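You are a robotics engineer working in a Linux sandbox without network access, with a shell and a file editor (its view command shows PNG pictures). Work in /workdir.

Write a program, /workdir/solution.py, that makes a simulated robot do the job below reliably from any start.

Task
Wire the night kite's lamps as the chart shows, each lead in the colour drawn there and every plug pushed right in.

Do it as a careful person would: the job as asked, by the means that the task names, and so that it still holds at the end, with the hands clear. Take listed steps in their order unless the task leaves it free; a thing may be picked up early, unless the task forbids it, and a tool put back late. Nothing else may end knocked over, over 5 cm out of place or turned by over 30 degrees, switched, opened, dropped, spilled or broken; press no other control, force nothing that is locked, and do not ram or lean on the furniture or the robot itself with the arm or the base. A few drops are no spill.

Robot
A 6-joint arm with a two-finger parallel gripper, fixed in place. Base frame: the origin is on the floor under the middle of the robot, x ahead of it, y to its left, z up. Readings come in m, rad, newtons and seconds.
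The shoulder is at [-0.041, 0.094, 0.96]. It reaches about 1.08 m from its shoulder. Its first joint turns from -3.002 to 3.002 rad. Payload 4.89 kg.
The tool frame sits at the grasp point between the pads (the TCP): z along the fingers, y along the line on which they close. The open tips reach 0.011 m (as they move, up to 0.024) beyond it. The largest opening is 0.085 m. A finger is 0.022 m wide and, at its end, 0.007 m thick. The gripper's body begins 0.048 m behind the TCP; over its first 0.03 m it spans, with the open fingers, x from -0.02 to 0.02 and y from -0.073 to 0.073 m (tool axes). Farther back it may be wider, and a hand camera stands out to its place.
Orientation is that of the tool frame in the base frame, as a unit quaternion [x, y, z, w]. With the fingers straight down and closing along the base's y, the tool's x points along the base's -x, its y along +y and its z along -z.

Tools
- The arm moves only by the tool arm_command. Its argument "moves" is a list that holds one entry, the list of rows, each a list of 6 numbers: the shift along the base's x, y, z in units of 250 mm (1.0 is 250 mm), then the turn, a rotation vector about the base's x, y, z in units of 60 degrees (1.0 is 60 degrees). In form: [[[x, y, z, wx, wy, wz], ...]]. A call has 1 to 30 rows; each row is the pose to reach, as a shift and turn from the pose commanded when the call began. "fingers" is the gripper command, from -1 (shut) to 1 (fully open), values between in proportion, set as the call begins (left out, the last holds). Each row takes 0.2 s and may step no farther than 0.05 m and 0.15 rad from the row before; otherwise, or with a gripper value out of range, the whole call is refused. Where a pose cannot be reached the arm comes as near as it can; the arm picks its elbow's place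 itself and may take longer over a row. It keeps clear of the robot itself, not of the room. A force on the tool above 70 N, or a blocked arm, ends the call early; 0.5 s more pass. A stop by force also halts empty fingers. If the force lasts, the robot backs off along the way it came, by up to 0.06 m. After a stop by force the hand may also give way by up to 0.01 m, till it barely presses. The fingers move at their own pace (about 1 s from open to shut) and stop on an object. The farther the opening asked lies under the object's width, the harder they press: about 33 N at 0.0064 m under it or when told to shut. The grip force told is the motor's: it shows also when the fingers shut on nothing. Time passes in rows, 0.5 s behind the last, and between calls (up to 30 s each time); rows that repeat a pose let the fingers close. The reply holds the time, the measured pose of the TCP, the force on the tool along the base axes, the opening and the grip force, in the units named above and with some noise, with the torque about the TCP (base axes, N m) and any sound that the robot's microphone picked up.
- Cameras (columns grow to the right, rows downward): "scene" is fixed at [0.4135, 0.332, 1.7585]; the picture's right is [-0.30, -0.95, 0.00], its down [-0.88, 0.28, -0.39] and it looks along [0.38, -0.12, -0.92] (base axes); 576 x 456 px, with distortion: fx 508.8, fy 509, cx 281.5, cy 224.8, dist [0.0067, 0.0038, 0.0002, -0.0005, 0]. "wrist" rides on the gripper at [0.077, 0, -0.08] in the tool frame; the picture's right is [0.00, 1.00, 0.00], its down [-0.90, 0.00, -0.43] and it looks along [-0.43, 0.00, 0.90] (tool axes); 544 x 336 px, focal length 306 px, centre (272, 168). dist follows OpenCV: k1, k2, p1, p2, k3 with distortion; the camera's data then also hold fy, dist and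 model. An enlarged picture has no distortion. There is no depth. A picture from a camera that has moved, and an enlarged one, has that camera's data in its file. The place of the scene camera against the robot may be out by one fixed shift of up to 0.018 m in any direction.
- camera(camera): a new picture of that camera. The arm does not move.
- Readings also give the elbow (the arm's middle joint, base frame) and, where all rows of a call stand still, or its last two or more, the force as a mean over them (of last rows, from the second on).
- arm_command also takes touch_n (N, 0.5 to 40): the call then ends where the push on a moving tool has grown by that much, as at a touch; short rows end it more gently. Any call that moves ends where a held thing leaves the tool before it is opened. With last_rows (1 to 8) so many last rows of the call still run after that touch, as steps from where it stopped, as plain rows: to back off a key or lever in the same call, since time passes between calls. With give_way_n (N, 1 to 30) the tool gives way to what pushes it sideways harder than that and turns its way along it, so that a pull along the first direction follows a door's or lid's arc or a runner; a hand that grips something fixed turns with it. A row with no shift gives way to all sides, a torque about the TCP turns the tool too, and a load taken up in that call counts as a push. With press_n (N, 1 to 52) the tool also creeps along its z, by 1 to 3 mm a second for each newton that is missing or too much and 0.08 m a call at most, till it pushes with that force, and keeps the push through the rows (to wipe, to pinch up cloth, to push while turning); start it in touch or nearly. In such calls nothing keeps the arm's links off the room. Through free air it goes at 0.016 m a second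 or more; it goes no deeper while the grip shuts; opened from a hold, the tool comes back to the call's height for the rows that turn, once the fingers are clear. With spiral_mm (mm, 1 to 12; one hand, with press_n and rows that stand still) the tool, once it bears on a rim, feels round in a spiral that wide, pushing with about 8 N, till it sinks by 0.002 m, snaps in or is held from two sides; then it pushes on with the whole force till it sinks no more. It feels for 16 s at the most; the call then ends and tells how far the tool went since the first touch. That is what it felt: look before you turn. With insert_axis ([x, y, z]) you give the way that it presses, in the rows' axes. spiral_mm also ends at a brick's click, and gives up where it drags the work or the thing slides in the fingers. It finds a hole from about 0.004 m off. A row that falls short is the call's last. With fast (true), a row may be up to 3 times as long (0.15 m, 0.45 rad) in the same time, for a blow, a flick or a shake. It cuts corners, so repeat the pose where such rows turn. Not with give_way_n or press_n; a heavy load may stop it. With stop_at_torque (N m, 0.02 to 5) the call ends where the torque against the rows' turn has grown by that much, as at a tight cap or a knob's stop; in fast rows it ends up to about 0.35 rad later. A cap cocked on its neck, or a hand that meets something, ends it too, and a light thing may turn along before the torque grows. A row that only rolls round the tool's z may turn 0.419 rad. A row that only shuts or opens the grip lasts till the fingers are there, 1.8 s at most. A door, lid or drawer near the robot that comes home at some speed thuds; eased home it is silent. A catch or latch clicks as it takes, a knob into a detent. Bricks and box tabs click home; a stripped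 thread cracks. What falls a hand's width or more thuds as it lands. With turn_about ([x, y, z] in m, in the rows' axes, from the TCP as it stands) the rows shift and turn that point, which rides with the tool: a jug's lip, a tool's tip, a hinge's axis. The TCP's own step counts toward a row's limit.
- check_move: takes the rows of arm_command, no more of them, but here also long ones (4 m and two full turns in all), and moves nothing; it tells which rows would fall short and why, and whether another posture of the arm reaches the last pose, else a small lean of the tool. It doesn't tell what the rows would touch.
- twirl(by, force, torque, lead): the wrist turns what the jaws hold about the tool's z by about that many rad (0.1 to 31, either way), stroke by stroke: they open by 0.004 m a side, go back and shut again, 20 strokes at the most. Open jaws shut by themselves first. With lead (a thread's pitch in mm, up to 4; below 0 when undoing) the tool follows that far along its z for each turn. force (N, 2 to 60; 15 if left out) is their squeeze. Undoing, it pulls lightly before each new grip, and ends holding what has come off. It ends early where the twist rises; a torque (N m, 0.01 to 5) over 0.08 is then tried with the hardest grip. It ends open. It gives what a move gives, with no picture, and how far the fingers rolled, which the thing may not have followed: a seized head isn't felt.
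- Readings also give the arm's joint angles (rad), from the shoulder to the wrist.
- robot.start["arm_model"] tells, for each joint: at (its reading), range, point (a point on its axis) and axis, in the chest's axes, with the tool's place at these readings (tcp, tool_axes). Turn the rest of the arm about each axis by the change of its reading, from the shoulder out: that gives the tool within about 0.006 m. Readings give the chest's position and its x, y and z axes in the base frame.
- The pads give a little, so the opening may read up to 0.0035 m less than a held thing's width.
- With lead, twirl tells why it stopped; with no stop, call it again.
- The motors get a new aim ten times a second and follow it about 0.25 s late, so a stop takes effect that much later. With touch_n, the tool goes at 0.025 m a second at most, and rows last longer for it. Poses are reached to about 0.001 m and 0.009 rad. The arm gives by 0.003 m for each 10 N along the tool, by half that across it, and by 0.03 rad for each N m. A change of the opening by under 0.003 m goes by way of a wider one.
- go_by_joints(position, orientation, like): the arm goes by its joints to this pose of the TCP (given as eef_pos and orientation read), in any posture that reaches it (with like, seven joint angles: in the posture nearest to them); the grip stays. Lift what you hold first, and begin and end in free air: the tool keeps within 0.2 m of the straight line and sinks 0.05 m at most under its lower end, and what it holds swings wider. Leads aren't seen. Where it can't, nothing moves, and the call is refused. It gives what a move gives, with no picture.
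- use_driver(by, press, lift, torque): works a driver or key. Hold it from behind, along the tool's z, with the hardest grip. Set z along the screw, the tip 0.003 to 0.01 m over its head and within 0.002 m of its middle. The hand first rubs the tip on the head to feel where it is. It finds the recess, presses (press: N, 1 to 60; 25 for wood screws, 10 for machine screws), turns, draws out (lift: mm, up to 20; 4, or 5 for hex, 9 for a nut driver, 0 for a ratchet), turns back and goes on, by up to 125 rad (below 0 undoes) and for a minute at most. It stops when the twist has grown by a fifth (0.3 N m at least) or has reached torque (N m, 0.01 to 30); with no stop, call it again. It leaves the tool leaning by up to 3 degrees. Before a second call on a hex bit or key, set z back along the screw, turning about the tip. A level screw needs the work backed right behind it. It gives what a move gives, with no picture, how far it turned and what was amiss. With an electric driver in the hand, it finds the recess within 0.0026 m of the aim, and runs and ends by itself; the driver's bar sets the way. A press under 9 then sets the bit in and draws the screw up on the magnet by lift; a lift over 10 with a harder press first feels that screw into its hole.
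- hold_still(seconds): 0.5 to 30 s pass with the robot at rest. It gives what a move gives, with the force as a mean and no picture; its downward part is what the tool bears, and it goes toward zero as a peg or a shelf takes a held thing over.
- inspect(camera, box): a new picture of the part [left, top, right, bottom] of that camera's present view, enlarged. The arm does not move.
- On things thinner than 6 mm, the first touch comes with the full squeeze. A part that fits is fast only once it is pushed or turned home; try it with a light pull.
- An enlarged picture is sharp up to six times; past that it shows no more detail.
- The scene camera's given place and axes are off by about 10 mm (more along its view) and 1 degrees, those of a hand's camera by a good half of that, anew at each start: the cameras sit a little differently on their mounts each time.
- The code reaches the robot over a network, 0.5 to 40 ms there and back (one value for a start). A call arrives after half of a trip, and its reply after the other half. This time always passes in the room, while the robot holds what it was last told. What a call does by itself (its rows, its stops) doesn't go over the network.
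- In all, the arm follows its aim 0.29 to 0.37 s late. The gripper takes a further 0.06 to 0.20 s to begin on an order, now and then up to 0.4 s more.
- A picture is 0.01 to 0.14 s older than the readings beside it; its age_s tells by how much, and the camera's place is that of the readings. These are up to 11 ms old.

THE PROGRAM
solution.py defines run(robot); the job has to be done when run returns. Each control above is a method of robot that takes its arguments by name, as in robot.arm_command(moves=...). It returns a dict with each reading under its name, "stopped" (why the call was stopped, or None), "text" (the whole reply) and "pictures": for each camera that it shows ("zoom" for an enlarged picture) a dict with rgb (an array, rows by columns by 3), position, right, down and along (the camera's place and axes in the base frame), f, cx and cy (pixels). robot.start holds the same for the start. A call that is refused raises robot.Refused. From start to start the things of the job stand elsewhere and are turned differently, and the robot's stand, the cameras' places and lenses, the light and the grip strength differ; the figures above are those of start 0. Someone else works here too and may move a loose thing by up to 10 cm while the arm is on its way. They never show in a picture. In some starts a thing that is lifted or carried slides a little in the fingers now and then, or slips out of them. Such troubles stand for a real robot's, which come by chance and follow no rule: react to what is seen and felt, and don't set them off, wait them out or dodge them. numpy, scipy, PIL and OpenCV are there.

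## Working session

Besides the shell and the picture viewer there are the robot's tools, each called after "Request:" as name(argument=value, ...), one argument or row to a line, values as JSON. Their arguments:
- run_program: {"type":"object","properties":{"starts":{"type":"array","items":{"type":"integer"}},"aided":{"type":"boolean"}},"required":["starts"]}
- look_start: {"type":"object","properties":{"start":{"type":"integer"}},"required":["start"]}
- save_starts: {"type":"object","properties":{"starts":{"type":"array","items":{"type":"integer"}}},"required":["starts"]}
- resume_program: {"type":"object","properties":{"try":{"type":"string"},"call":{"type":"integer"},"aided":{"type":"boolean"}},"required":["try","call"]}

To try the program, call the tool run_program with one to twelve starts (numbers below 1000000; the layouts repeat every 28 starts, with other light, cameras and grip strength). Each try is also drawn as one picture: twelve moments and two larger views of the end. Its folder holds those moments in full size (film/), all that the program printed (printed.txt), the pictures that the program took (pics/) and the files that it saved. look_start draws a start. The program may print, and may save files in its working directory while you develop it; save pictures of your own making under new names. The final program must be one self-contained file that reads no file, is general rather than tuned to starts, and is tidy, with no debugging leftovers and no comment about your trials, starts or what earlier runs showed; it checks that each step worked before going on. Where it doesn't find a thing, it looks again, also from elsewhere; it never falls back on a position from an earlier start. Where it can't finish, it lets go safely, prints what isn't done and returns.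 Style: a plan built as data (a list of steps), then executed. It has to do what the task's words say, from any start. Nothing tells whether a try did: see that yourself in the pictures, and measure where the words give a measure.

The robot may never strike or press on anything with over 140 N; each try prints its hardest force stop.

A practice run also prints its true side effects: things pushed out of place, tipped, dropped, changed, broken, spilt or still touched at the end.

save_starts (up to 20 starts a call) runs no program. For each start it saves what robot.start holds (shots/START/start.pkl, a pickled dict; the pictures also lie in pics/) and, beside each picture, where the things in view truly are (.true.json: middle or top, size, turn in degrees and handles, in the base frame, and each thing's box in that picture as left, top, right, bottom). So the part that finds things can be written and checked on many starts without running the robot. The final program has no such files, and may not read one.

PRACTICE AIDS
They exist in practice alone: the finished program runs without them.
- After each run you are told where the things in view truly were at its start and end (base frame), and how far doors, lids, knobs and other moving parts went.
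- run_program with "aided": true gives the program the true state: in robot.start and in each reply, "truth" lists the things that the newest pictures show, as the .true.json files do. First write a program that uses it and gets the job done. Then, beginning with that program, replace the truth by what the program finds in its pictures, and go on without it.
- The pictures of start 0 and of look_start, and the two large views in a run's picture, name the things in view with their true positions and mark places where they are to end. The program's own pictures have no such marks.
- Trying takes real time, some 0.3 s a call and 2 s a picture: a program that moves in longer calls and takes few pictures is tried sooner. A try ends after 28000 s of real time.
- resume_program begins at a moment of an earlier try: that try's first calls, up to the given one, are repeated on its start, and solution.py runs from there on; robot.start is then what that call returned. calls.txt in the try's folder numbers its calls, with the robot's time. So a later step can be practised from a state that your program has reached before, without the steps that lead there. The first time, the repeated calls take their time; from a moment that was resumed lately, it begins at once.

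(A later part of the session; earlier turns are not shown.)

```bash
cd /workdir && grep -h "hang\|landed" runs/019_start*/log.txt | sed 's/.*-> //' | paste -sd' ' | sed 's/hang/\nhang/g' | cut -c1-150; sed -n '8,24p' runs/019_start20/log.txt | cut -c1-170; grep " wire\|put_as" runs/019_start20/log.txt | cut -c1-60; grep -A3 "wire ('white', 'A" runs/019_start0/log.txt | head -12 | cut -c1-170
```

```text
hang white el-90 [-5.4 -24.9 -0.4] [-0.6 -16.8 -1.4] landed [-8.7 -31.4 1.0] 
hang yellow el-90 [-0.9 17.9 -11.0] [0.8 15.2 -12.0] landed [-10.8 4.1 1.0] 
hang red el-90 [8.6 6.0 1.4] [8.6 6.0 1.4] landed [-20.1 -3.8 1.0] 
hang green el-90 [5.3 4.7 7.0] [5.3 4.7 7.0] landed [-2.1 16.7 6.0] 
hang green el0 [-136.4 330.5 -17.3] [-136.4 330.5 -17.3] 
hang green el-90 [6.9 -436.5 -17.9] [6.9 -436.5 -17.9] landed [-387.7 -96.8 29.0] 
hang white el-90 [6.3 -15.9 -1.2] [6.4 -14.5 -2.2] landed [-52.1 130.3 5.6] 
hang white el0 [5.7 -10.3 4.4] [5.7 -10.3 4.4] 
hang white el-90 [1.1 -2.2 -3.9] [2.4 -0.4 -3.9] landed [-18.9 39.2 5.6] 
hang yellow el-90 [-0.3 2.0 -9.7] [1.5 0.7 -9.7] landed [0.3 -2.3 0.6] 
hang red el-90 [4.5 1.6 -1.1] [4.5 1.6 -1.1] landed [4.9 4.7 0.6] 
hang green el-90 [5.4 3.2 6.1] [5.4 3.2 6.1] landed [4.6 15.1 5.6] 
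hang green el0 [-381.0 37.9 -17.5] [-381.0 37.9 -17.5] 
hang green el-90 [43.9 -428.8 -17.5] [43.9 -428.8 -17.5] landed [-373.5 -125.8 28.6] 
hang white el-90 [2.4 -17.4 -1.4] [3.5 -14.8 -1.4] landed [-9.7 -5.4 0.1] 
hang white el-90 [9.3 -1.2 -5.0] [9.2 -2.2 -5.0] landed [5.2 -5.4 0.1] 
hang yellow el-90 [10.7 5.9 -5.0] [10.7 5.9 -5.0] landed [6.4 3.7 0.1] 
hang red el-90 [12.5 -6.8 -2.3] [9.6 -2.2 -3.3] landed [8.1 -9.3 0.1] 
hang green el-90 [5.1 7.6 1.5] [5.1 7.6 1.5] landed [-21.7 21.6 0.1] 
hang green el-0 [-498.0 -109.4 -17.6] [-498.0 -109.4 -17.6] 
hang green el-90 [-62.1 -406.7 -18.6] [-62.1 -406.7 -18.6] landed [-333.1 -178.3 28.1] 
hang white el-90 [12.3 -8.9 -0.7] [9.4 -7.8 -0.7] landed [-6.4 -23.9 0.6] 
hang white el0 [8.9 -4.1 4.0] [8.9 -4.1 4.0] 
hang white el-90 [4.0 -0.1 -4.3] [4.0 -0.1 -4.3] landed [-25.0 -8.4 5.6] 
hang red el-90 [7.4 10.2 -2.9] [7.4 10.2 -2.9] landed [-26.7 -9.1 0.6] 
hang green el-90 [7.2 7.2 6.7] [7.2 7.2 6.7] landed [-4.1 18.0 5.6] 
hang green el-90 [56.1 -426.7 -17.9] [56.1 -426.7 -17.9] landed [-372.9 -126.3 28.6]
   #39 in hand err [-0.2 -0.0 -0.2]
   #40 push_home -> B yaw-40 off [0.1 -0.2 -0.7]
   #43 plug_first_end -> landed [-52.1 130.3 5.6]
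!! #47 look_closely: the white plug is not where it was expected
   #53 survey -> w[81.4 353.9] w[118.3 373.9] w[118.5 79.9] w[-95.0 -186.7]
   #57 look_closely -> white [65.7 96.3 9.2] az112 el-6 m0.85 err [-0.0 0.2 1.1] moved along [24.7] aside [49.6] daz13
   #62 pick -> phi40 yaw-50 open33 cost7.1 w0.013 grip28.1
   #65 in hand err [0.1 2.4 0.4]
   #66 push_home -> right IN yaw80 off [0.5 0.7 0.6]
   #70 look_at_seat -> right IN rise -0.4 err [-0.1 1.1 -0.6]
#70 t157 r241 wire ('white', 'A', 'left IN')
   #75 survey -> w[81.3 354.4] w[118.5 373.9]
   #79 look_closely -> white [80.6 354.2 6.5] az-62 el0 m0.86 err [0.4 0.0 0.4] moved along [-0.2] aside [-0.7] daz-1
   #84 pick -> phi-130 yaw-82 open33 cost4.4 w0.0127 grip28.8
#84 t182 r270 put_aside 
   #93 travel -> hang white el0 [5.7 -10.3 4.4] [5.7 -10.3 4.4]
   #102 survey -> w[131.9 366.8] w[-116.5 300.6] w[-94.7 -189.2] w[-90.5 -178.7] w[-69.7 -129.6]
#17 t29 r35 wire ('white', 'B', 'right IN')
#70 t157 r241 wire ('white', 'A', 'left IN')
#84 t182 r270 put_aside 
#154 t408 r1584 wire ('yellow', 'C', 'nose IN')
#199 t514 r1690 wire ('red', 'POWER', 'BATTERY')
#244 t617 r1790 wire ('green', 'right OUT', 'right tip IN')
#292 t729 r1893 wire ('green', 'left OUT', 'left tip IN')
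#306 t752 r1914 put_aside 
#60 t119 r180 wire ('white', 'A', 'left IN')
   #65 survey -> w[102.1 223.0] w[137.2 246.0] w[-98.6 -179.0] w[-69.1 -129.1] w[-91.9 -15.3] w[-91.9 17.6]
   #77 look_closely -> white [103.0 222.9 6.5] az-54 el-0 m0.87 err [0.4 0.3 0.0] moved along [0.6] aside [0.7] daz1
!! #77 take_loose_lead: the white plug can't be grasped
--
#81 t156 r232 wire ('white', 'A', 'left IN')
   #86 survey -> w[102.5 222.8] w[137.5 246.0] w[-98.9 -178.9] w[-91.6 -15.4] w[-91.6 17.4]
   #98 look_closely -> white [137.8 245.8 6.5] az-54 el-0 m0.87 err [0.1 0.3 0.0] moved along [0.4] aside [0.2] daz2
!! #98 take_loose_lead: the white plug can't be grasped
--
#102 t190 r275 wire ('white', 'A', 'left IN')
   #107 survey -> w[102.4 222.9] w[137.4 246.1] w[-98.3 -179.3] w[-69.0 -129.2] w[-91.9 -7.8]
```

```bash
cd /workdir && ls && wc -l parts/* dev/* | tail -50
```

```text
__pycache__
dev
parts
parts_old
pics
runs
shots
solution.py
start0
v
   181 parts/10_geometry.py
    50 parts/15_hand.py
    99 parts/20_kite.py
   165 parts/30_plugs.py
    69 parts/35_chart.py
   155 parts/40_world.py
   304 parts/45_planning.py
    60 parts/50_arm.py
   135 parts/55_eyes.py
   414 parts/60_worker.py
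    54 parts/70_plan.py
    66 dev/ba0.py
    68 dev/ba0b.py
    19 dev/base0.py
     9 dev/build.sh
     0 dev/cal0.pkl
     4 dev/cal0b.pkl
    24 dev/collect.py
     7 dev/d1.py
    20 dev/d10.py
     9 dev/d11.py
    16 dev/d2.py
    37 dev/d3.py
    19 dev/d4.py
    19 dev/d5.py
     4 dev/d6.py
    27 dev/d7.py
    11 dev/d8.py
    16 dev/d9.py
   146 dev/debug.py
   101 dev/k0.py
     2 dev/kites.pkl
    47 dev/lib.py
    12 dev/mont.py
    17 dev/rep.sh
    13 dev/snaps.py
    18 dev/t1.py
    16 dev/t2.py
  2433 total
```

```bash
cd /workdir && cat parts/10_geometry* parts/15_hand* parts/40_world* parts/45_planning*
```

```text
"""Wire the night kite's lamps as its chart shows."""
from collections import Counter
from contextlib import suppress
from dataclasses import dataclass
from functools import lru_cache
from itertools import product
from typing import Callable

import cv2
import numpy as np
from scipy import ndimage
from scipy.optimize import least_squares
from scipy.spatial.transform import Rotation
from scipy.special import expit

UP = np.array([0.0, 0.0, 1.0])


class Trouble(Exception):
    """A step did not work out."""


def unit(v):
    v = np.asarray(v, float)
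    return v / max(np.linalg.norm(v), 1e-12)


def rot_x(a):
    return np.array([[1, 0, 0], [0, np.cos(a), -np.sin(a)], [0, np.sin(a), np.cos(a)]])


def rot_y(a):
    return np.array([[np.cos(a), 0, np.sin(a)], [0, 1, 0], [-np.sin(a), 0, np.cos(a)]])


def rot_z(a):
    return np.array([[np.cos(a), -np.sin(a), 0], [np.sin(a), np.cos(a), 0], [0, 0, 1]])


def rotation(vector):
    return cv2.Rodrigues(np.asarray(vector, float))[0]


def turn_between(start, end):
    """Rotation vector, in the base frame, that takes one orientation to another."""
    return cv2.Rodrigues(end @ start.T)[0].ravel()


def aligning(start, end):
    """The shortest turn that takes one direction to another."""
    return rotation(unit(np.cross(start, end)) * np.arccos(np.clip(start @ end, -1, 1)))


def heading(angle):
    return np.array([np.cos(angle), np.sin(angle), 0.0])


def bearing(v):
    return np.arctan2(v[1], v[0])


def wrap(angle):
    return (angle + np.pi) % (2 * np.pi) - np.pi


def ramp(values, zero, one):
    return np.clip((values - zero) / (one - zero), 0, 1)


def disc(radius):
    return cv2.getStructuringElement(cv2.MORPH_ELLIPSE, (2 * radius + 1,) * 2)


def flat_distance(a, b):
    return np.linalg.norm((np.asarray(a) - b)[..., :2], axis=-1)


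# ---------------------------------------------------------------- the arm's geometry

SHOULDER = np.array([0.06, 0.0, 0.96])
UPPER_ARM, FOREARM, SIDE_STEP, WRIST_LINK, HAND_LENGTH = 0.425, 0.392, 0.134, 0.1, 0.242
JOINT_LOW = np.array([-2.9, -1.55, 0.22, -1.05, 0.3, -3.0])
JOINT_HIGH = np.array([2.9, 1.85, 2.75, 4.65, 2.84, 3.0])
POINT_DOWN = np.diag([-1.0, 1.0, -1.0])
CAMERA_AT = np.array([0.077, 0.0, -0.08])
CAMERA_AXES = np.array([[0.0, -0.903, -0.43], [1.0, 0.0, 0.0], [0.0, -0.43, 0.903]])


def hand(yaw, pitch):
    """Fingers down and camera towards the robot, then pitched and yawed."""
    return rot_z(yaw) @ rot_y(pitch) @ POINT_DOWN


def arm_points(q):
    """Elbow, end of the forearm, first and second wrist joint, and the tool's axes."""
    plane = rot_z(q[0])
    wrist_axes = plane @ rot_y(q[1] + q[2] - q[3])
    elbow = SHOULDER + plane @ (UPPER_ARM * rot_y(q[1])[:, 2])
    forearm_end = elbow + plane @ (FOREARM * rot_y(q[1] + q[2])[:, 2])
    first = forearm_end + SIDE_STEP * plane[:, 1]
    second = first + WRIST_LINK * wrist_axes[:, 0]
    return elbow, forearm_end, first, second, wrist_axes @ rot_x(np.pi / 2 - q[4]) @ POINT_DOWN @ rot_z(q[5])


def tool_pose(q):
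    *_, wrist, axes = arm_points(q)
    return wrist + HAND_LENGTH * axes[:, 2], axes


def joints_for(position, axes, strict=True):
    """Joint angles of the elbow-up posture, or None if the pose is out of reach."""
    wrist = position - HAND_LENGTH * axes[:, 2] - SHOULDER
    radius = np.hypot(wrist[0], wrist[1])
    if radius < SIDE_STEP + 0.03:
        return None
    swing = bearing(wrist) - np.arcsin(SIDE_STEP / radius)
    plane = rot_z(swing)
    along, wrist = plane.T @ axes[:, 2], plane.T @ wrist
    side, pitch = -np.arcsin(np.clip(along[1], -1, 1)), np.arctan2(-along[0], -along[2])
    spin = (plane @ rot_y(pitch) @ rot_x(-side) @ POINT_DOWN).T @ axes
    out, high = wrist[0] - WRIST_LINK * np.cos(pitch), wrist[2] + WRIST_LINK * np.sin(pitch)
    cosine = (out ** 2 + high ** 2 - UPPER_ARM ** 2 - FOREARM ** 2) / (2 * UPPER_ARM * FOREARM)
    elbow = np.arccos(np.clip(cosine, -1, 1))
    lift = np.arctan2(out, high) - np.arctan2(FOREARM * np.sin(elbow), UPPER_ARM + FOREARM * np.cos(elbow))
    q = np.array([swing, lift, elbow, lift + elbow - pitch, side + np.pi / 2, np.arctan2(spin[1, 0], spin[0, 0])])
    return None if strict and ((q < JOINT_LOW).any() or (q > JOINT_HIGH).any()) else q


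# ---------------------------------------------------------------- pictures

class View:
    """A picture with the place, axes (right, down, along) and lens of its camera."""

    def __init__(self, picture, position, axes):
        self.rgb = np.ascontiguousarray(picture["rgb"])
        self.position, self.axes = position, axes
        self.focal = np.array([picture["f"], picture.get("fy", picture["f"])], float)
        self.centre = np.array([picture["cx"], picture["cy"]], float) - 0.5
        self.size = np.array(self.rgb.shape[1::-1])
        if picture.get("dist") is not None:
            lens = np.array([[self.focal[0], 0, self.centre[0]], [0, self.focal[1], self.centre[1]], [0, 0, 1]])
            self.rgb = cv2.undistort(self.rgb, lens, np.array(picture["dist"], float))
        self.hidden = np.zeros(self.rgb.shape[:2], np.float32)
        self.gains, self.cache = np.ones(3), {}

    def depth(self, points):
        return (points - self.position) @ self.axes[:, 2]

    def project(self, points):
        local = (points - self.position) @ self.axes
        return local[..., :2] / np.maximum(local[..., 2:], 1e-3) * self.focal + self.centre

    def ray(self, pixels):
        flat = (np.asarray(pixels, float) - self.centre) / self.focal
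        return np.concatenate([flat, np.ones_like(flat[..., :1])], -1) @ self.axes.T

    def on_plane(self, pixels, height):
        ray = self.ray(pixels)
        return self.position + ray * (height - self.position[2]) / np.minimum(ray[..., 2:], -1e-6)

    def sample(self, image, points, outside=0.0):
        """The image's values where the points (rows by columns by 3) show."""
        return sample_pixels(image, self.project(points), outside)

    def sees(self, points):
        return self.sample(self.hidden, points, 1.0) < 0.05


def sample_pixels(image, pixels, outside=0.0):
    return cv2.remap(image, np.clip(pixels, -9999, 9999).astype(np.float32), None, cv2.INTER_LINEAR,
                     borderMode=cv2.BORDER_CONSTANT, borderValue=(outside,) * 4)


def camera_axes(picture):
    return Rotation.from_matrix(np.array([picture["right"], picture["down"], picture["along"]]).T).as_matrix()


def plane_grid(xs, ys, height):
    """Points of a level plane; rows run along x and columns along y."""
    x, y = np.meshgrid(xs, ys, indexing="ij")
    return np.dstack([x, y, np.full(x.shape, height)])


# ---------------------------------------------------------------- the hand's shape (tool frame)

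FINGER_TIP, FINGER_HALF_WIDTH, FULL_OPENING = 0.0244, 0.011, 0.085


def finger_tip(opening):
    """How far the fingers reach beyond the TCP; they swing on links."""
    return FINGER_TIP - 0.0571 + np.sqrt(0.0571 ** 2 - (opening / 2 - 0.0053) ** 2)


def block(front, back):
    """Corners of a block between two rectangles, each (x from, x to, y from, y to, z), in mm."""
    return np.array([[[[r[i], r[2 + j], r[4]] for j in (0, 1)] for i in (0, 1)] for r in (front, back)]) / 1000


def finger_blocks(opening):
    y, z = opening * 500, finger_tip(opening) * 1000
    left = [block((-11, 11, y, y + 7.5, z), (-11, 11, y, y + 7.5, z - 38)),
            block((-8, 8, y + 7, y + 12, z - 6), (-8, 8, y + 7, y + 15, z - 34)),
            block((-14, 14, y + 1, y + 16, z - 35), (-14, 14, y + 1, y + 33, z - 47)),
            block((-14, 14, y + 1, y + 34, z - 47), (-20, 20, 0, 69, -72))]
    return left + [corners * [1, -1, 1] for corners in left]


BODY_BLOCKS = [block((-20, 20, -69, 69, -72), (-20, 20, -62, 62, -95)),
               block((-20, 20, -30, 30, -68), (-39, 39, -25, 25, -106)),
               block((-39, 39, -20, 20, -106), (-40, 40, -20, 20, -200)),
               block((-30, 30, -32, 32, -106), (-30, 30, -32, 32, -200)),
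               block((-56, -32, -20, 20, -86), (-56, -32, -20, 20, -129)),
               block((72, 91, -17, 17, -86), (63, 100, -17, 17, -108)),
               block((63, 100, -17, 17, -108), (30, 80, -8, 8, -130))]
WRIST_BLOCK = block((-50, 50, -50, 50, -200), (-50, 50, -50, 50, -300))
JOINT_SHELL = 0.065 * np.vstack([np.eye(3), -np.eye(3)])


def skin(corners, spacing):
    """Points all over the faces of a block."""
    counts = [int(np.linalg.norm(np.diff(corners, axis=k), axis=-1).max() / spacing) + 2 for k in range(3)]
    shares = np.stack(np.meshgrid(*[np.linspace(0, 1, n) for n in counts], indexing="ij"), -1).reshape(-1, 3)
    shares = shares[((shares == 0) | (shares == 1)).any(1)]
    weights = [np.stack([1 - shares[:, k], shares[:, k]], 1) for k in range(3)]
    return np.einsum("ni,nj,nk,ijkd->nd", *weights, corners)


@lru_cache(maxsize=None)
def hand_points(opening):
    fingers = [skin(corners, spacing) for corners, spacing in zip(finger_blocks(opening), [0.003, 0.004, 0.006, 0.009] * 2)]
    return np.vstack(fingers + [skin(corners, 0.01) for corners in BODY_BLOCKS] + [skin(WRIST_BLOCK, 0.03)])


# ---------------------------------------------------------------- what stands on the table, as maps of heights

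CELL = 0.002
MAP_X, MAP_Y = np.arange(-0.26, 0.56, CELL), np.arange(-0.68, 0.68, CELL)
PLAN = plane_grid(MAP_X, MAP_Y, 0)[..., :2]
SEATED_HEIGHT = BOX_HEIGHT + BODY_HALF
ARCH_HEIGHT, HOOK_HEIGHT, PROUD = 0.11, 0.08, 0.001
NO_LOAD = np.zeros((0, 3))


def cell_at(x, y):
    return tuple(np.int32((values - marks[0]) / CELL + 0.5).clip(0, len(marks) - 1)
                 for values, marks in ((x, MAP_X), (y, MAP_Y)))


def distance_to_segment(points, start, end):
    start, way = np.asarray(start)[:2], (np.asarray(end) - start)[:2]
    share = np.clip((points[..., :2] - start) @ way / max(way @ way, 1e-12), 0, 1)
    return np.linalg.norm(points[..., :2] - start - share[..., None] * way, axis=-1)


def kite_heights():
    x, y = PLAN[..., 0], PLAN[..., 1]
    parts = [0.0012 * cv2.fillPoly(np.zeros(x.shape, np.uint8), [np.int32((SAIL - PLAN[0, 0])[:, ::-1] / CELL)], 1)]
    parts += [0.006 * (distance_to_segment(PLAN, SAIL[0], tip) < 0.004) for tip in SAIL[1:]]
    parts += [0.014 * (distance_to_segment(PLAN, *clamp) < 0.0095) for clamp in CLAMPS]
    parts += [BOX_HEIGHT * ((x > x0) & (x < x1) & (y > y0) & (y < y1)) for x0, x1, y0, y1 in BOXES]
    for lamp in LAMPS:
        dome = LAMP_RADIUS ** 2 - flat_distance(PLAN, lamp) ** 2
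        parts.append((BOX_HEIGHT + np.sqrt(np.abs(dome))) * (dome > 0))
    return np.max(parts, 0).astype(np.float32)


def grown(heights, cells):
    """The map with all that stands up made wider and higher."""
    return cv2.dilate(heights + cells * CELL * np.float32(heights > 0.002), disc(cells))


class Obstacles:
    """Tells what it costs to put the hand somewhere: nothing in free air, endless in something solid."""

    def __init__(self, kite, solid, cables, arches):
        self.kite = kite
        self.layers = np.stack([np.maximum(solid, 0.0005), grown(solid, 1), grown(solid, 2), grown(solid, 5),
                                cables, cv2.dilate(cables, disc(2)), arches, cv2.blur(arches, (41, 41)) * 1.3], -1)
        self.ceiling = self.layers.max(-1)
        self.prices = np.array([np.inf, 4, 2, 0.7, 5, 1.5, 2, 0.7])

    def depths(self, points):
        """How deep the points reach into each layer."""
        x, y, z = rot_z(-self.kite.yaw) @ (points.T - self.kite.origin[:, None])
        rows, columns = cell_at(x, y)
        low = np.flatnonzero(z < self.ceiling[rows, columns])
        return (self.layers[rows[low], columns[low]] - z[low, None]).max(0, initial=0)

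    def cost(self, pose, opening, load=NO_LOAD):
        """The load is given as offsets from the TCP, along the base's axes."""
        joints = joints_for(*pose)
        if joints is None:
            return np.inf
        wrist = np.array(arm_points(joints)[1:4])[:, None] + JOINT_SHELL
        points = np.vstack([pose[0] + hand_points(round(opening, 3)) @ pose[1].T, pose[0] + load, *wrist])
        strain = 2 * ramp(joints[2], 0.6, JOINT_LOW[2]) + 2 * ramp(abs(joints[5]), 2.7, JOINT_HIGH[5])
        return self.prices[self.depths(points) > 0].sum() + strain


class World:
    """The kite, the chart, the loose leads as last seen, and the plugs that have been put in."""

    def __init__(self, kite):
        self.kite, self.grid = kite, kite.to_base(plane_grid(MAP_X, MAP_Y, 0))
        self.fittings = kite_heights()
        self.chart = np.zeros_like(self.fittings)
        self.table = np.zeros(self.fittings.shape, bool)
        self.loose = {colour: np.zeros(self.fittings.shape, bool) for colour in COLOURS}
        self.plugged, self.arches, self.trailing = {}, set(), {}

    def cell(self, points):
        local = self.kite.to_kite(points)
        return cell_at(local[..., 0], local[..., 1])

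    def seated(self, socket, colour):
        return Plug(colour, self.kite.socket(socket) + BODY_HALF * UP, -UP)

    def note_pulled_out(self, socket):
        """The socket is empty again; its plug should be somewhere near."""
        plug = Plug(self.plugged.pop(socket), self.kite.socket(socket), heading(0))
        self.trailing.pop(socket, None)
        for ends in [ends for ends in self.arches if socket in ends]:
            self.arches.remove(ends)
            self.trailing[ends[ends[0] == socket]] = plug

    def lookalikes(self):
        """Where lamps, clamps and plugs that are in might be taken for loose plugs."""
        lamps = [(*lamp, BOX_HEIGHT + 0.004) for lamp in LAMPS]
        clamps = [(*spot, 0.012) for clamp in CLAMPS for spot in np.linspace(*clamp, 3)]
        return self.kite.to_base(lamps + clamps + [(*SOCKETS[socket], SEATED_HEIGHT) for socket in self.plugged])

    def may_lie(self, plug):
        """Whether a loose plug could be there: not within the kite's fittings, the chart or a plug that is in."""
        cell = self.cell(plug.centre)
        return (plug.centre[2] - self.kite.table > max(self.fittings[cell], self.chart[cell]) + 0.003
                and all(flat_distance(plug.centre, self.kite.socket(socket)) > 0.009 for socket in self.plugged))

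    def note_table(self, view):
        """Marks the table's bare top; holes in the wood's colour are things that lie on it."""
        wood = view.sample(colour_map(view, "wood"), self.grid) > 0.5
        self.table = cv2.morphologyEx(np.uint8(wood), cv2.MORPH_CLOSE, disc(10)).astype(bool) & (self.chart == 0)

    def note_leads(self, views):
        """Marks what all the views show lying on the table or the sail."""
        points = self.grid + 0.004 * UP
        seen = np.all([view.sees(points) for view in views], 0)
        ground = (self.table | (self.fittings > 0)) & (cv2.dilate(self.fittings, disc(2)) < 0.01)
        for colour in COLOURS:
            shows = np.uint8([view.sample(colour_map(view, colour), points) > 0.3 for view in views])
            found = shows[0].astype(bool) & np.all([cv2.dilate(other, disc(2)) for other in shows], 0)
< truncated lines 351-393 >
...N, ROWS_PER_CALL = 0.045, 0.135, 30


def straight(start, end):
    """A leg, that is the pose as a function of progress, along a straight line."""
    turn = turn_between(start[1], end[1])
    return lambda s: (start[0] + s * (end[0] - start[0]), rotation(s * turn) @ start[1])


def swept(start, end):
    """A leg on which all joints turn evenly."""
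    first, last = joints_for(*start, strict=False), joints_for(*end, strict=False)
    slip = start[0] - tool_pose(first)[0]

    def pose(s):
        position, axes = tool_pose(first + s * (last - first))
        return position + (1 - s) * slip, axes
    return pose


def rows_along(leg, pace=1.0, smooth=False):
    """Poses along a leg, each within one row's step of the one before.

    Smooth rows start and end slowly, and come to rest wherever a call will have to end.
    """
    marks = np.linspace(0, 1, 25)
    poses = [leg(s) for s in marks]
    steps = [max(np.linalg.norm(b[0] - a[0]) / ROW_SHIFT, np.linalg.norm(turn_between(a[1], b[1])) / ROW_TURN, 1e-6)
             for a, b in zip(poses, poses[1:])]
    travelled = np.r_[0, np.cumsum(steps)]
    least = travelled[-1] / pace
    if smooth:
        parts = int(np.ceil(1.6 * least / (ROWS_PER_CALL - 4)))
        count = int(np.ceil(1.6 * least / parts)) + 2
        eased = (1 - np.cos(np.pi * np.arange(1, count + 1) / count)) / 2
        shares = (np.arange(parts)[:, None] + eased).ravel() / parts
    else:
        shares = np.arange(1, np.ceil(least) + 1) / np.ceil(least)
    return [leg(s) for s in np.interp(shares * travelled[-1], travelled, marks)]


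def backed_off(pose, distance=STAND_OFF):
    return pose[0] - distance * pose[1][:, 2], pose[1]


def shifted(pose, shift):
    return pose[0] + shift, pose[1]


def raised(pose, level):
    """The pose lifted to a level at least, and drawn in as far as the arm needs it."""
    position, inward = np.r_[pose[0][:2], max(pose[0][2], level)], -heading(bearing(pose[0] - SHOULDER))
    for pull in np.arange(0, 0.4, 0.01):
        if joints_for(position + pull * inward, pose[1], strict=False)[2] > 0.45:
            break
    return position + pull * inward, pose[1]


def route(obstacles, start, goal, opening, load=NO_LOAD, **style):
    """The cheapest of a few ways between two poses, as rows."""
    table = obstacles.kite.table
    middle = (obstacles.kite.to_base([-0.15, 0, 0.36]), swept(start, goal)(0.5)[1])
    ways = [[]] + [vias for level in (table + 0.16, table + 0.3) for vias in (
        [raised(goal, level)], [raised(start, level)], [raised(start, level), raised(goal, level)])]
    best, found = np.inf, None
    for vias in ways + [[raised(start, table + 0.3), raised(middle, 0), raised(goal, table + 0.3)]]:
        stops = [start, *vias, goal]
        rows = [row for a, b in zip(stops, stops[1:]) for row in rows_along(swept(a, b), **style)]
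        cost = 0.3 * len(rows) + sum(obstacles.cost(row, opening, load) for row in rows[1:-1])
        if cost < best:
            best, found = cost, rows
        if best < 0.3 * len(rows) + 1:
            break
    if found is None:
        raise Trouble("there is no free way for the hand")
    return found


@dataclass
class Grasp:
    pose: tuple
    opening: float
    held: Plug
    cost: float


def grasp_of(plug, slant, skew, roll, depth, flip):
    """The tool's pose, and the plug as it will then be held; the fingers slant towards the pin."""
    normal = rotation(roll * plug.axis) @ plug.normal()
    along = rotation(skew * normal) @ plug.axis
    z, x = np.cos(slant) * along - np.sin(slant) * normal, np.sin(slant) * along + np.cos(slant) * normal
    side, upright = np.copysign(1, np.cos(slant)), ramp(np.sin(slant), 0.77, 0.99)
    grip_at = side * GRIP_AT * (1 - upright)
    corner = plug.at(grip_at) - depth * normal - side * FINGER_HALF_WIDTH * upright * along
    pose = corner - FINGER_TIP * z + side * FINGER_HALF_WIDTH * x, np.array([flip * x, flip * np.cross(z, x), z]).T
    return pose, Plug(plug.colour, plug.at(grip_at) - grip_at * along, along).in_frame(pose)


def grasp_choices(plug, to_insert):
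    """Ways to grasp a plug, with what speaks against each, the best first."""
    upright = abs(plug.axis[2]) > 0.75
    slants = [(40, 0), (45, 0.3), (35, 1), (49, 1.5)] if to_insert else [(a, abs(a - 90) / 30) for a in range(50, 140, 10)]
    skews = [(0, 0)] if upright else [(a, abs(a) / 10) for a in range(-30, 31, 10)]
    rolls = [(a, 0) for a in range(0, 360, 15)] if upright else [(0, 0)]
    depths, gaps, flips = [(0.0053, 0), (0.004, 1.5), (0.0028, 4)], [(0.025, 0), (0.02, 1.2)], [1] if to_insert else [1, -1]
    return sorted((sum(choice[1] for choice in choices), [choice[0] for choice in choices], flip)
                  for *choices, flip in product(slants, skews, rolls, depths, gaps, flips))


def choose_grasp(obstacles, plug, to_insert=True, then=lambda pose, held: 0, limit=np.inf):
    """The cheapest grasp under the limit, or None; then tells the cost of going on from a grasp."""
    best = None
    for price, (slant, skew, roll, depth, gap), flip in grasp_choices(plug, to_insert):
        if price >= limit:
            break
        pose, held = grasp_of(plug, *np.radians([slant, skew, roll]), depth, flip)
        opening = gap + abs(skew) * 0.0004
        for part in (lambda: obstacles.cost(pose, opening), lambda: obstacles.cost(backed_off(pose, 0.015), opening) / 3,
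                     lambda: obstacles.cost(backed_off(pose), opening) / 3, lambda: then(pose, held)):
            price += part() if price < limit else 0
        if price < limit:
            best, limit = Grasp(pose, opening, held, price), price
    return best


def seat_pose(held, seated, yaw):
    """The tool's pose that puts the held plug home, the fingers pointing along yaw."""
    axes = hand(0, -np.radians(40))
    axes = rot_z(yaw) @ aligning(axes @ held.axis, -UP) @ axes
    return seated.centre - axes @ held.centre, axes


def seat_costs(obstacles, held, seated):
    """What each yaw of the hand costs at a socket."""
    costs = {}
    for yaw in np.radians(np.arange(-130, 131, 10)):
        pose = seat_pose(held, seated, yaw)
        costs[yaw] = obstacles.cost(pose, RELEASE_OPENING) + obstacles.cost(backed_off(pose), RELEASE_OPENING) / 2 + abs(yaw) / 2
    return costs


def choose_yaw(costs, cable_way):
    """Cost and yaw: the fingers should point the way the cable goes, or it may loop round them."""
    return min((cost + 18 * ramp(abs(wrap(yaw - cable_way)), 0.6, 2.2) ** 2, yaw) for yaw, cost in costs.items())


def landing_distance(colour):
    """How far from the socket the other plug comes to lie when a lead is drawn over the table."""
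    return LEAD_SPAN[colour] - 0.062


def hanging_tip(held, axes):
    """From the held plug's middle to the pin of the other one, when the lead hangs free."""
    axis = axes @ held.axis
    lean = heading(bearing(-axis - 0.3 * axes[:, 0]))
    return HOOK * lean - PLUG_HALF * axis * [1, 1, 0] - (LEAD_SPAN[held.colour] - 0.007 - 0.052 * max(-axis[2], 0)) * UP


def hanging_points(held, axes):
    tip = axes @ held.centre + hanging_tip(held, axes)
    return np.array([tip + rise * UP + 0.015 * heading(a) for rise in (0, 0.05, 0.1) for a in (0, 2.1, 4.2)])


def strip_costs(world):
    """A function that tells what speaks against drawing a plug along a strip of the table."""
    rooms = [cv2.distanceTransform(np.uint8(cells), cv2.DIST_L2, 3) * CELL
             for cells in (world.table & (world.fittings == 0), sum(world.loose.values()) == 0)]

    def cost(start, end):
        room, free = (apart[world.cell(np.linspace(start, end, 24))] for apart in rooms)
        return (30 * ramp(room, 0.012, 0).mean() + 3 * ramp(room.min(), 0.03, 0.005)
                + 14 * ramp(free, 0.03, 0.005).mean() + 4 * ramp(free.min(), 0.02, 0.005))
    return cost


def drape(obstacles, held, goal, way, distance):
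    """Rows that set a hanging lead down and draw it to the goal, so that it trails the given way; None if blocked."""
    offset = goal[1] @ held.centre
    touch = goal[0] + offset + (distance + PLUG_HALF + DRAG) * heading(way)
    top = np.r_[touch[:2], obstacles.kite.table] - hanging_tip(held, goal[1]) - offset
    if joints_for(top + 0.03 * UP, goal[1]) is None:
        return None
    points = np.vstack([hand_points(HELD_OPENING), held.at(BODY_HALF), held.at(PLUG_HALF)]) @ goal[1].T
    line = np.linspace(top, goal[0], 17)
    lifts = np.array([obstacles.depths(position + points)[2] for position in line])
    line[:, 2] = np.maximum.accumulate((line[:, 2] + np.maximum(lifts, np.r_[0, lifts[:-1]]))[::-1])[::-1]
    rows = [(position, goal[1]) for position in [line[0] + rise * UP for rise in (0.03, 0.022, 0.011)] + list(line)]
    rows += rows_along(straight(rows[-1], goal), 0.3)
    return rows if lifts.max() < 0.07 and all(joints_for(*row) is not None for row in rows) else None


def orbit(held, start, goal, anchor):
    """Legs that take a tethered plug round its lead's other end, which stays in front of the fingers."""
    first, last = held.placed(start).centre - anchor, held.placed(goal).centre - anchor
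    radius = max(0.065, min(np.hypot(*first[:2]), np.hypot(*last[:2])))
    slack = LEAD_SPAN[held.colour] - 0.105
    level = anchor[2] + min(np.sqrt(max(slack ** 2 - radius ** 2, 0.05 ** 2)), 0.105)
    turning = swept(start, goal)
    yaws = np.unwrap([bearing(turning(s)[1][:, 1]) for s in np.linspace(0, 1, 21)])
    turn = yaws[-1] - yaws[0] + wrap(bearing(last) - bearing(first) - yaws[-1] + yaws[0])

    def pose(s):
        rise, going, sink = ramp(s, 0, 0.25), ramp(s, 0.12, 0.88), ramp(s, 0.85, 1)
        out = np.interp(s, [0.04, 0.25, 0.6, 0.85], [np.hypot(*first[:2]), radius, radius, np.hypot(*last[:2])])
        centre = anchor + out * heading(bearing(first) + turn * ramp(s, 0.12, 0.85))
        centre[2] = level + (1 - rise) * (first[2] + anchor[2] - level) + sink * (last[2] + anchor[2] - level)
        axes = turning(going)[1]
        return centre - axes @ held.centre, axes
    return pose, abs(turn)


def finish(obstacles, world, anchor, socket, pose, held, costs):
    """Cost, yaw and rows for taking a tethered plug from its grasp to just over its socket."""
    seated, anchor = world.seated(socket, held.colour), world.seated(anchor, held.colour).centre
    cost, yaw = choose_yaw(costs, bearing(anchor - seated.centre))
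    leg, turn = orbit(held, pose, shifted(seat_pose(held, seated, yaw), HOVER * UP), anchor)
    rows = rows_along(leg, 0.7, smooth=True)
    rows_cost = max(obstacles.cost(row, HELD_OPENING) for row in rows[3:-3]) if all(joints_for(*row) is not None for row in rows) else np.inf
    return cost + turn + min(rows_cost, 4) / 2 if np.isfinite(rows_cost) else np.inf, yaw, rows


@dataclass
class Layout:
    """Which socket gets the first plug, at which yaw of the hand, and where the other plug is to lie meanwhile."""
    first: str
    second: str
    yaw: float
    trailing: Plug
    cost: float
    rows: list = None


def choose_layout(world, held, ends):
    """The layout that makes both plugs easiest to put in, or None."""
    colour, strip_cost, before, options = held.colour, strip_costs(world), world.obstacles(), []
    aloft = cv2.blur(world.cables_aloft(), (21, 21))
    for first, second in (ends, ends[::-1]):
        after, seated = world.obstacles(also_plugged=[first]), world.seated(first, colour)
        first_costs = seat_costs(before, held, seated)
        second_costs = seat_costs(after, held, world.seated(second, colour))
        least = choose_yaw(second_costs, bearing(seated.centre - world.kite.socket(second)))[0]
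        for way in np.radians(np.arange(-180, 180, 7.5)):
            spot = np.r_[seated.centre[:2], world.kite.table + PLUG_RADIUS] + landing_distance(colour) * heading(way)
            trailing = Plug(colour, spot, heading(way))
            cost, yaw = choose_yaw(first_costs, way)
            cost += strip_cost(trailing.at(-0.03), trailing.at(PLUG_HALF + DRAG))
            cost += 80 * aloft[world.cell(np.linspace(seated.centre + 0.03 * trailing.axis, spot, 20))].mean()
            options.append((cost + least, Layout(first, second, yaw, trailing, cost), after, second_costs))
    best, limit = None, 80
    for bound, layout, after, second_costs in sorted(options, key=lambda option: option[0]):
        if bound >= limit - 1:
            break
        goal = shifted(seat_pose(held, world.seated(layout.first, colour), layout.yaw), HOVER * UP)
        layout.rows = drape(before, held, goal, bearing(layout.trailing.axis), landing_distance(colour))
        if not layout.rows or np.isinf(before.cost(layout.rows[0], HELD_OPENING, hanging_points(held, goal[1]))):
            continue
        layout.cost += 60 * (layout.rows[16][0][2] - goal[0][2] - 0.03)
        grasp = choose_grasp(after, layout.trailing, limit=min(limit - bound, 14))
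        if grasp:
            onward = finish(after, world, layout.first, layout.second, grasp.pose, grasp.held, second_costs)[0]
            layout.cost += grasp.cost + onward
            if layout.cost < limit:
                best, limit = layout, layout.cost
    return best


def usual_grasp(plug):
    return grasp_of(plug, np.radians(40), 0, 0, 0.0053, 1)


def choose_strip(world, held, pose):
    """Rows that lay a lead out on a free strip of the table, where its trailing plug is easy to take; or None."""
    strip_cost, obstacles, options = strip_costs(world), world.obstacles(), []
    lying, span = held.placed(pose), LEAD_SPAN[held.colour] - 0.012
    for x, y in product(np.arange(-0.15, 0.16, 0.03), np.arange(-0.54, 0.55, 0.03)):
        end = world.kite.to_base([x, y, PLUG_RADIUS + 0.003])
        if not world.table[world.cell(end)]:
            continue
        for off in np.radians([-45, -30, -15, 0, 15, 30, 45]):
            way = bearing(end - SHOULDER) + off
            trailing = Plug(held.colour, end + span * heading(way) - 0.003 * UP, heading(way))
            cost = strip_cost(end - 0.03 * trailing.axis, trailing.at(PLUG_HALF + DRAG + 0.01))
            options.append((cost + abs(abs(off) - 0.4) + 2 * flat_distance(end, lying.centre), end, way, trailing))
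    flat = aligning(lying.axis, heading(bearing(lying.axis))) @ pose[1]
    for cost, end, way, trailing in sorted(options, key=lambda option: option[0]):
        if cost > 20:
            break
        if obstacles.cost(usual_grasp(trailing)[0], 0.025) > 6.5:
            continue
        for turn in np.radians([0, 30, -30, 60, -60]):
            axes = rot_z(way + np.pi + turn - bearing(lying.axis)) @ flat
            goal = end - axes @ held.centre, axes
            rows = obstacles.cost(goal, 0.03) < 4 and drape(obstacles, held, goal, way, span)
            if rows and np.isfinite(obstacles.cost(rows[0], HELD_OPENING, hanging_points(held, axes))):
                if choose_grasp(obstacles, trailing, limit=5):
                    return rows
                break
    return None
```

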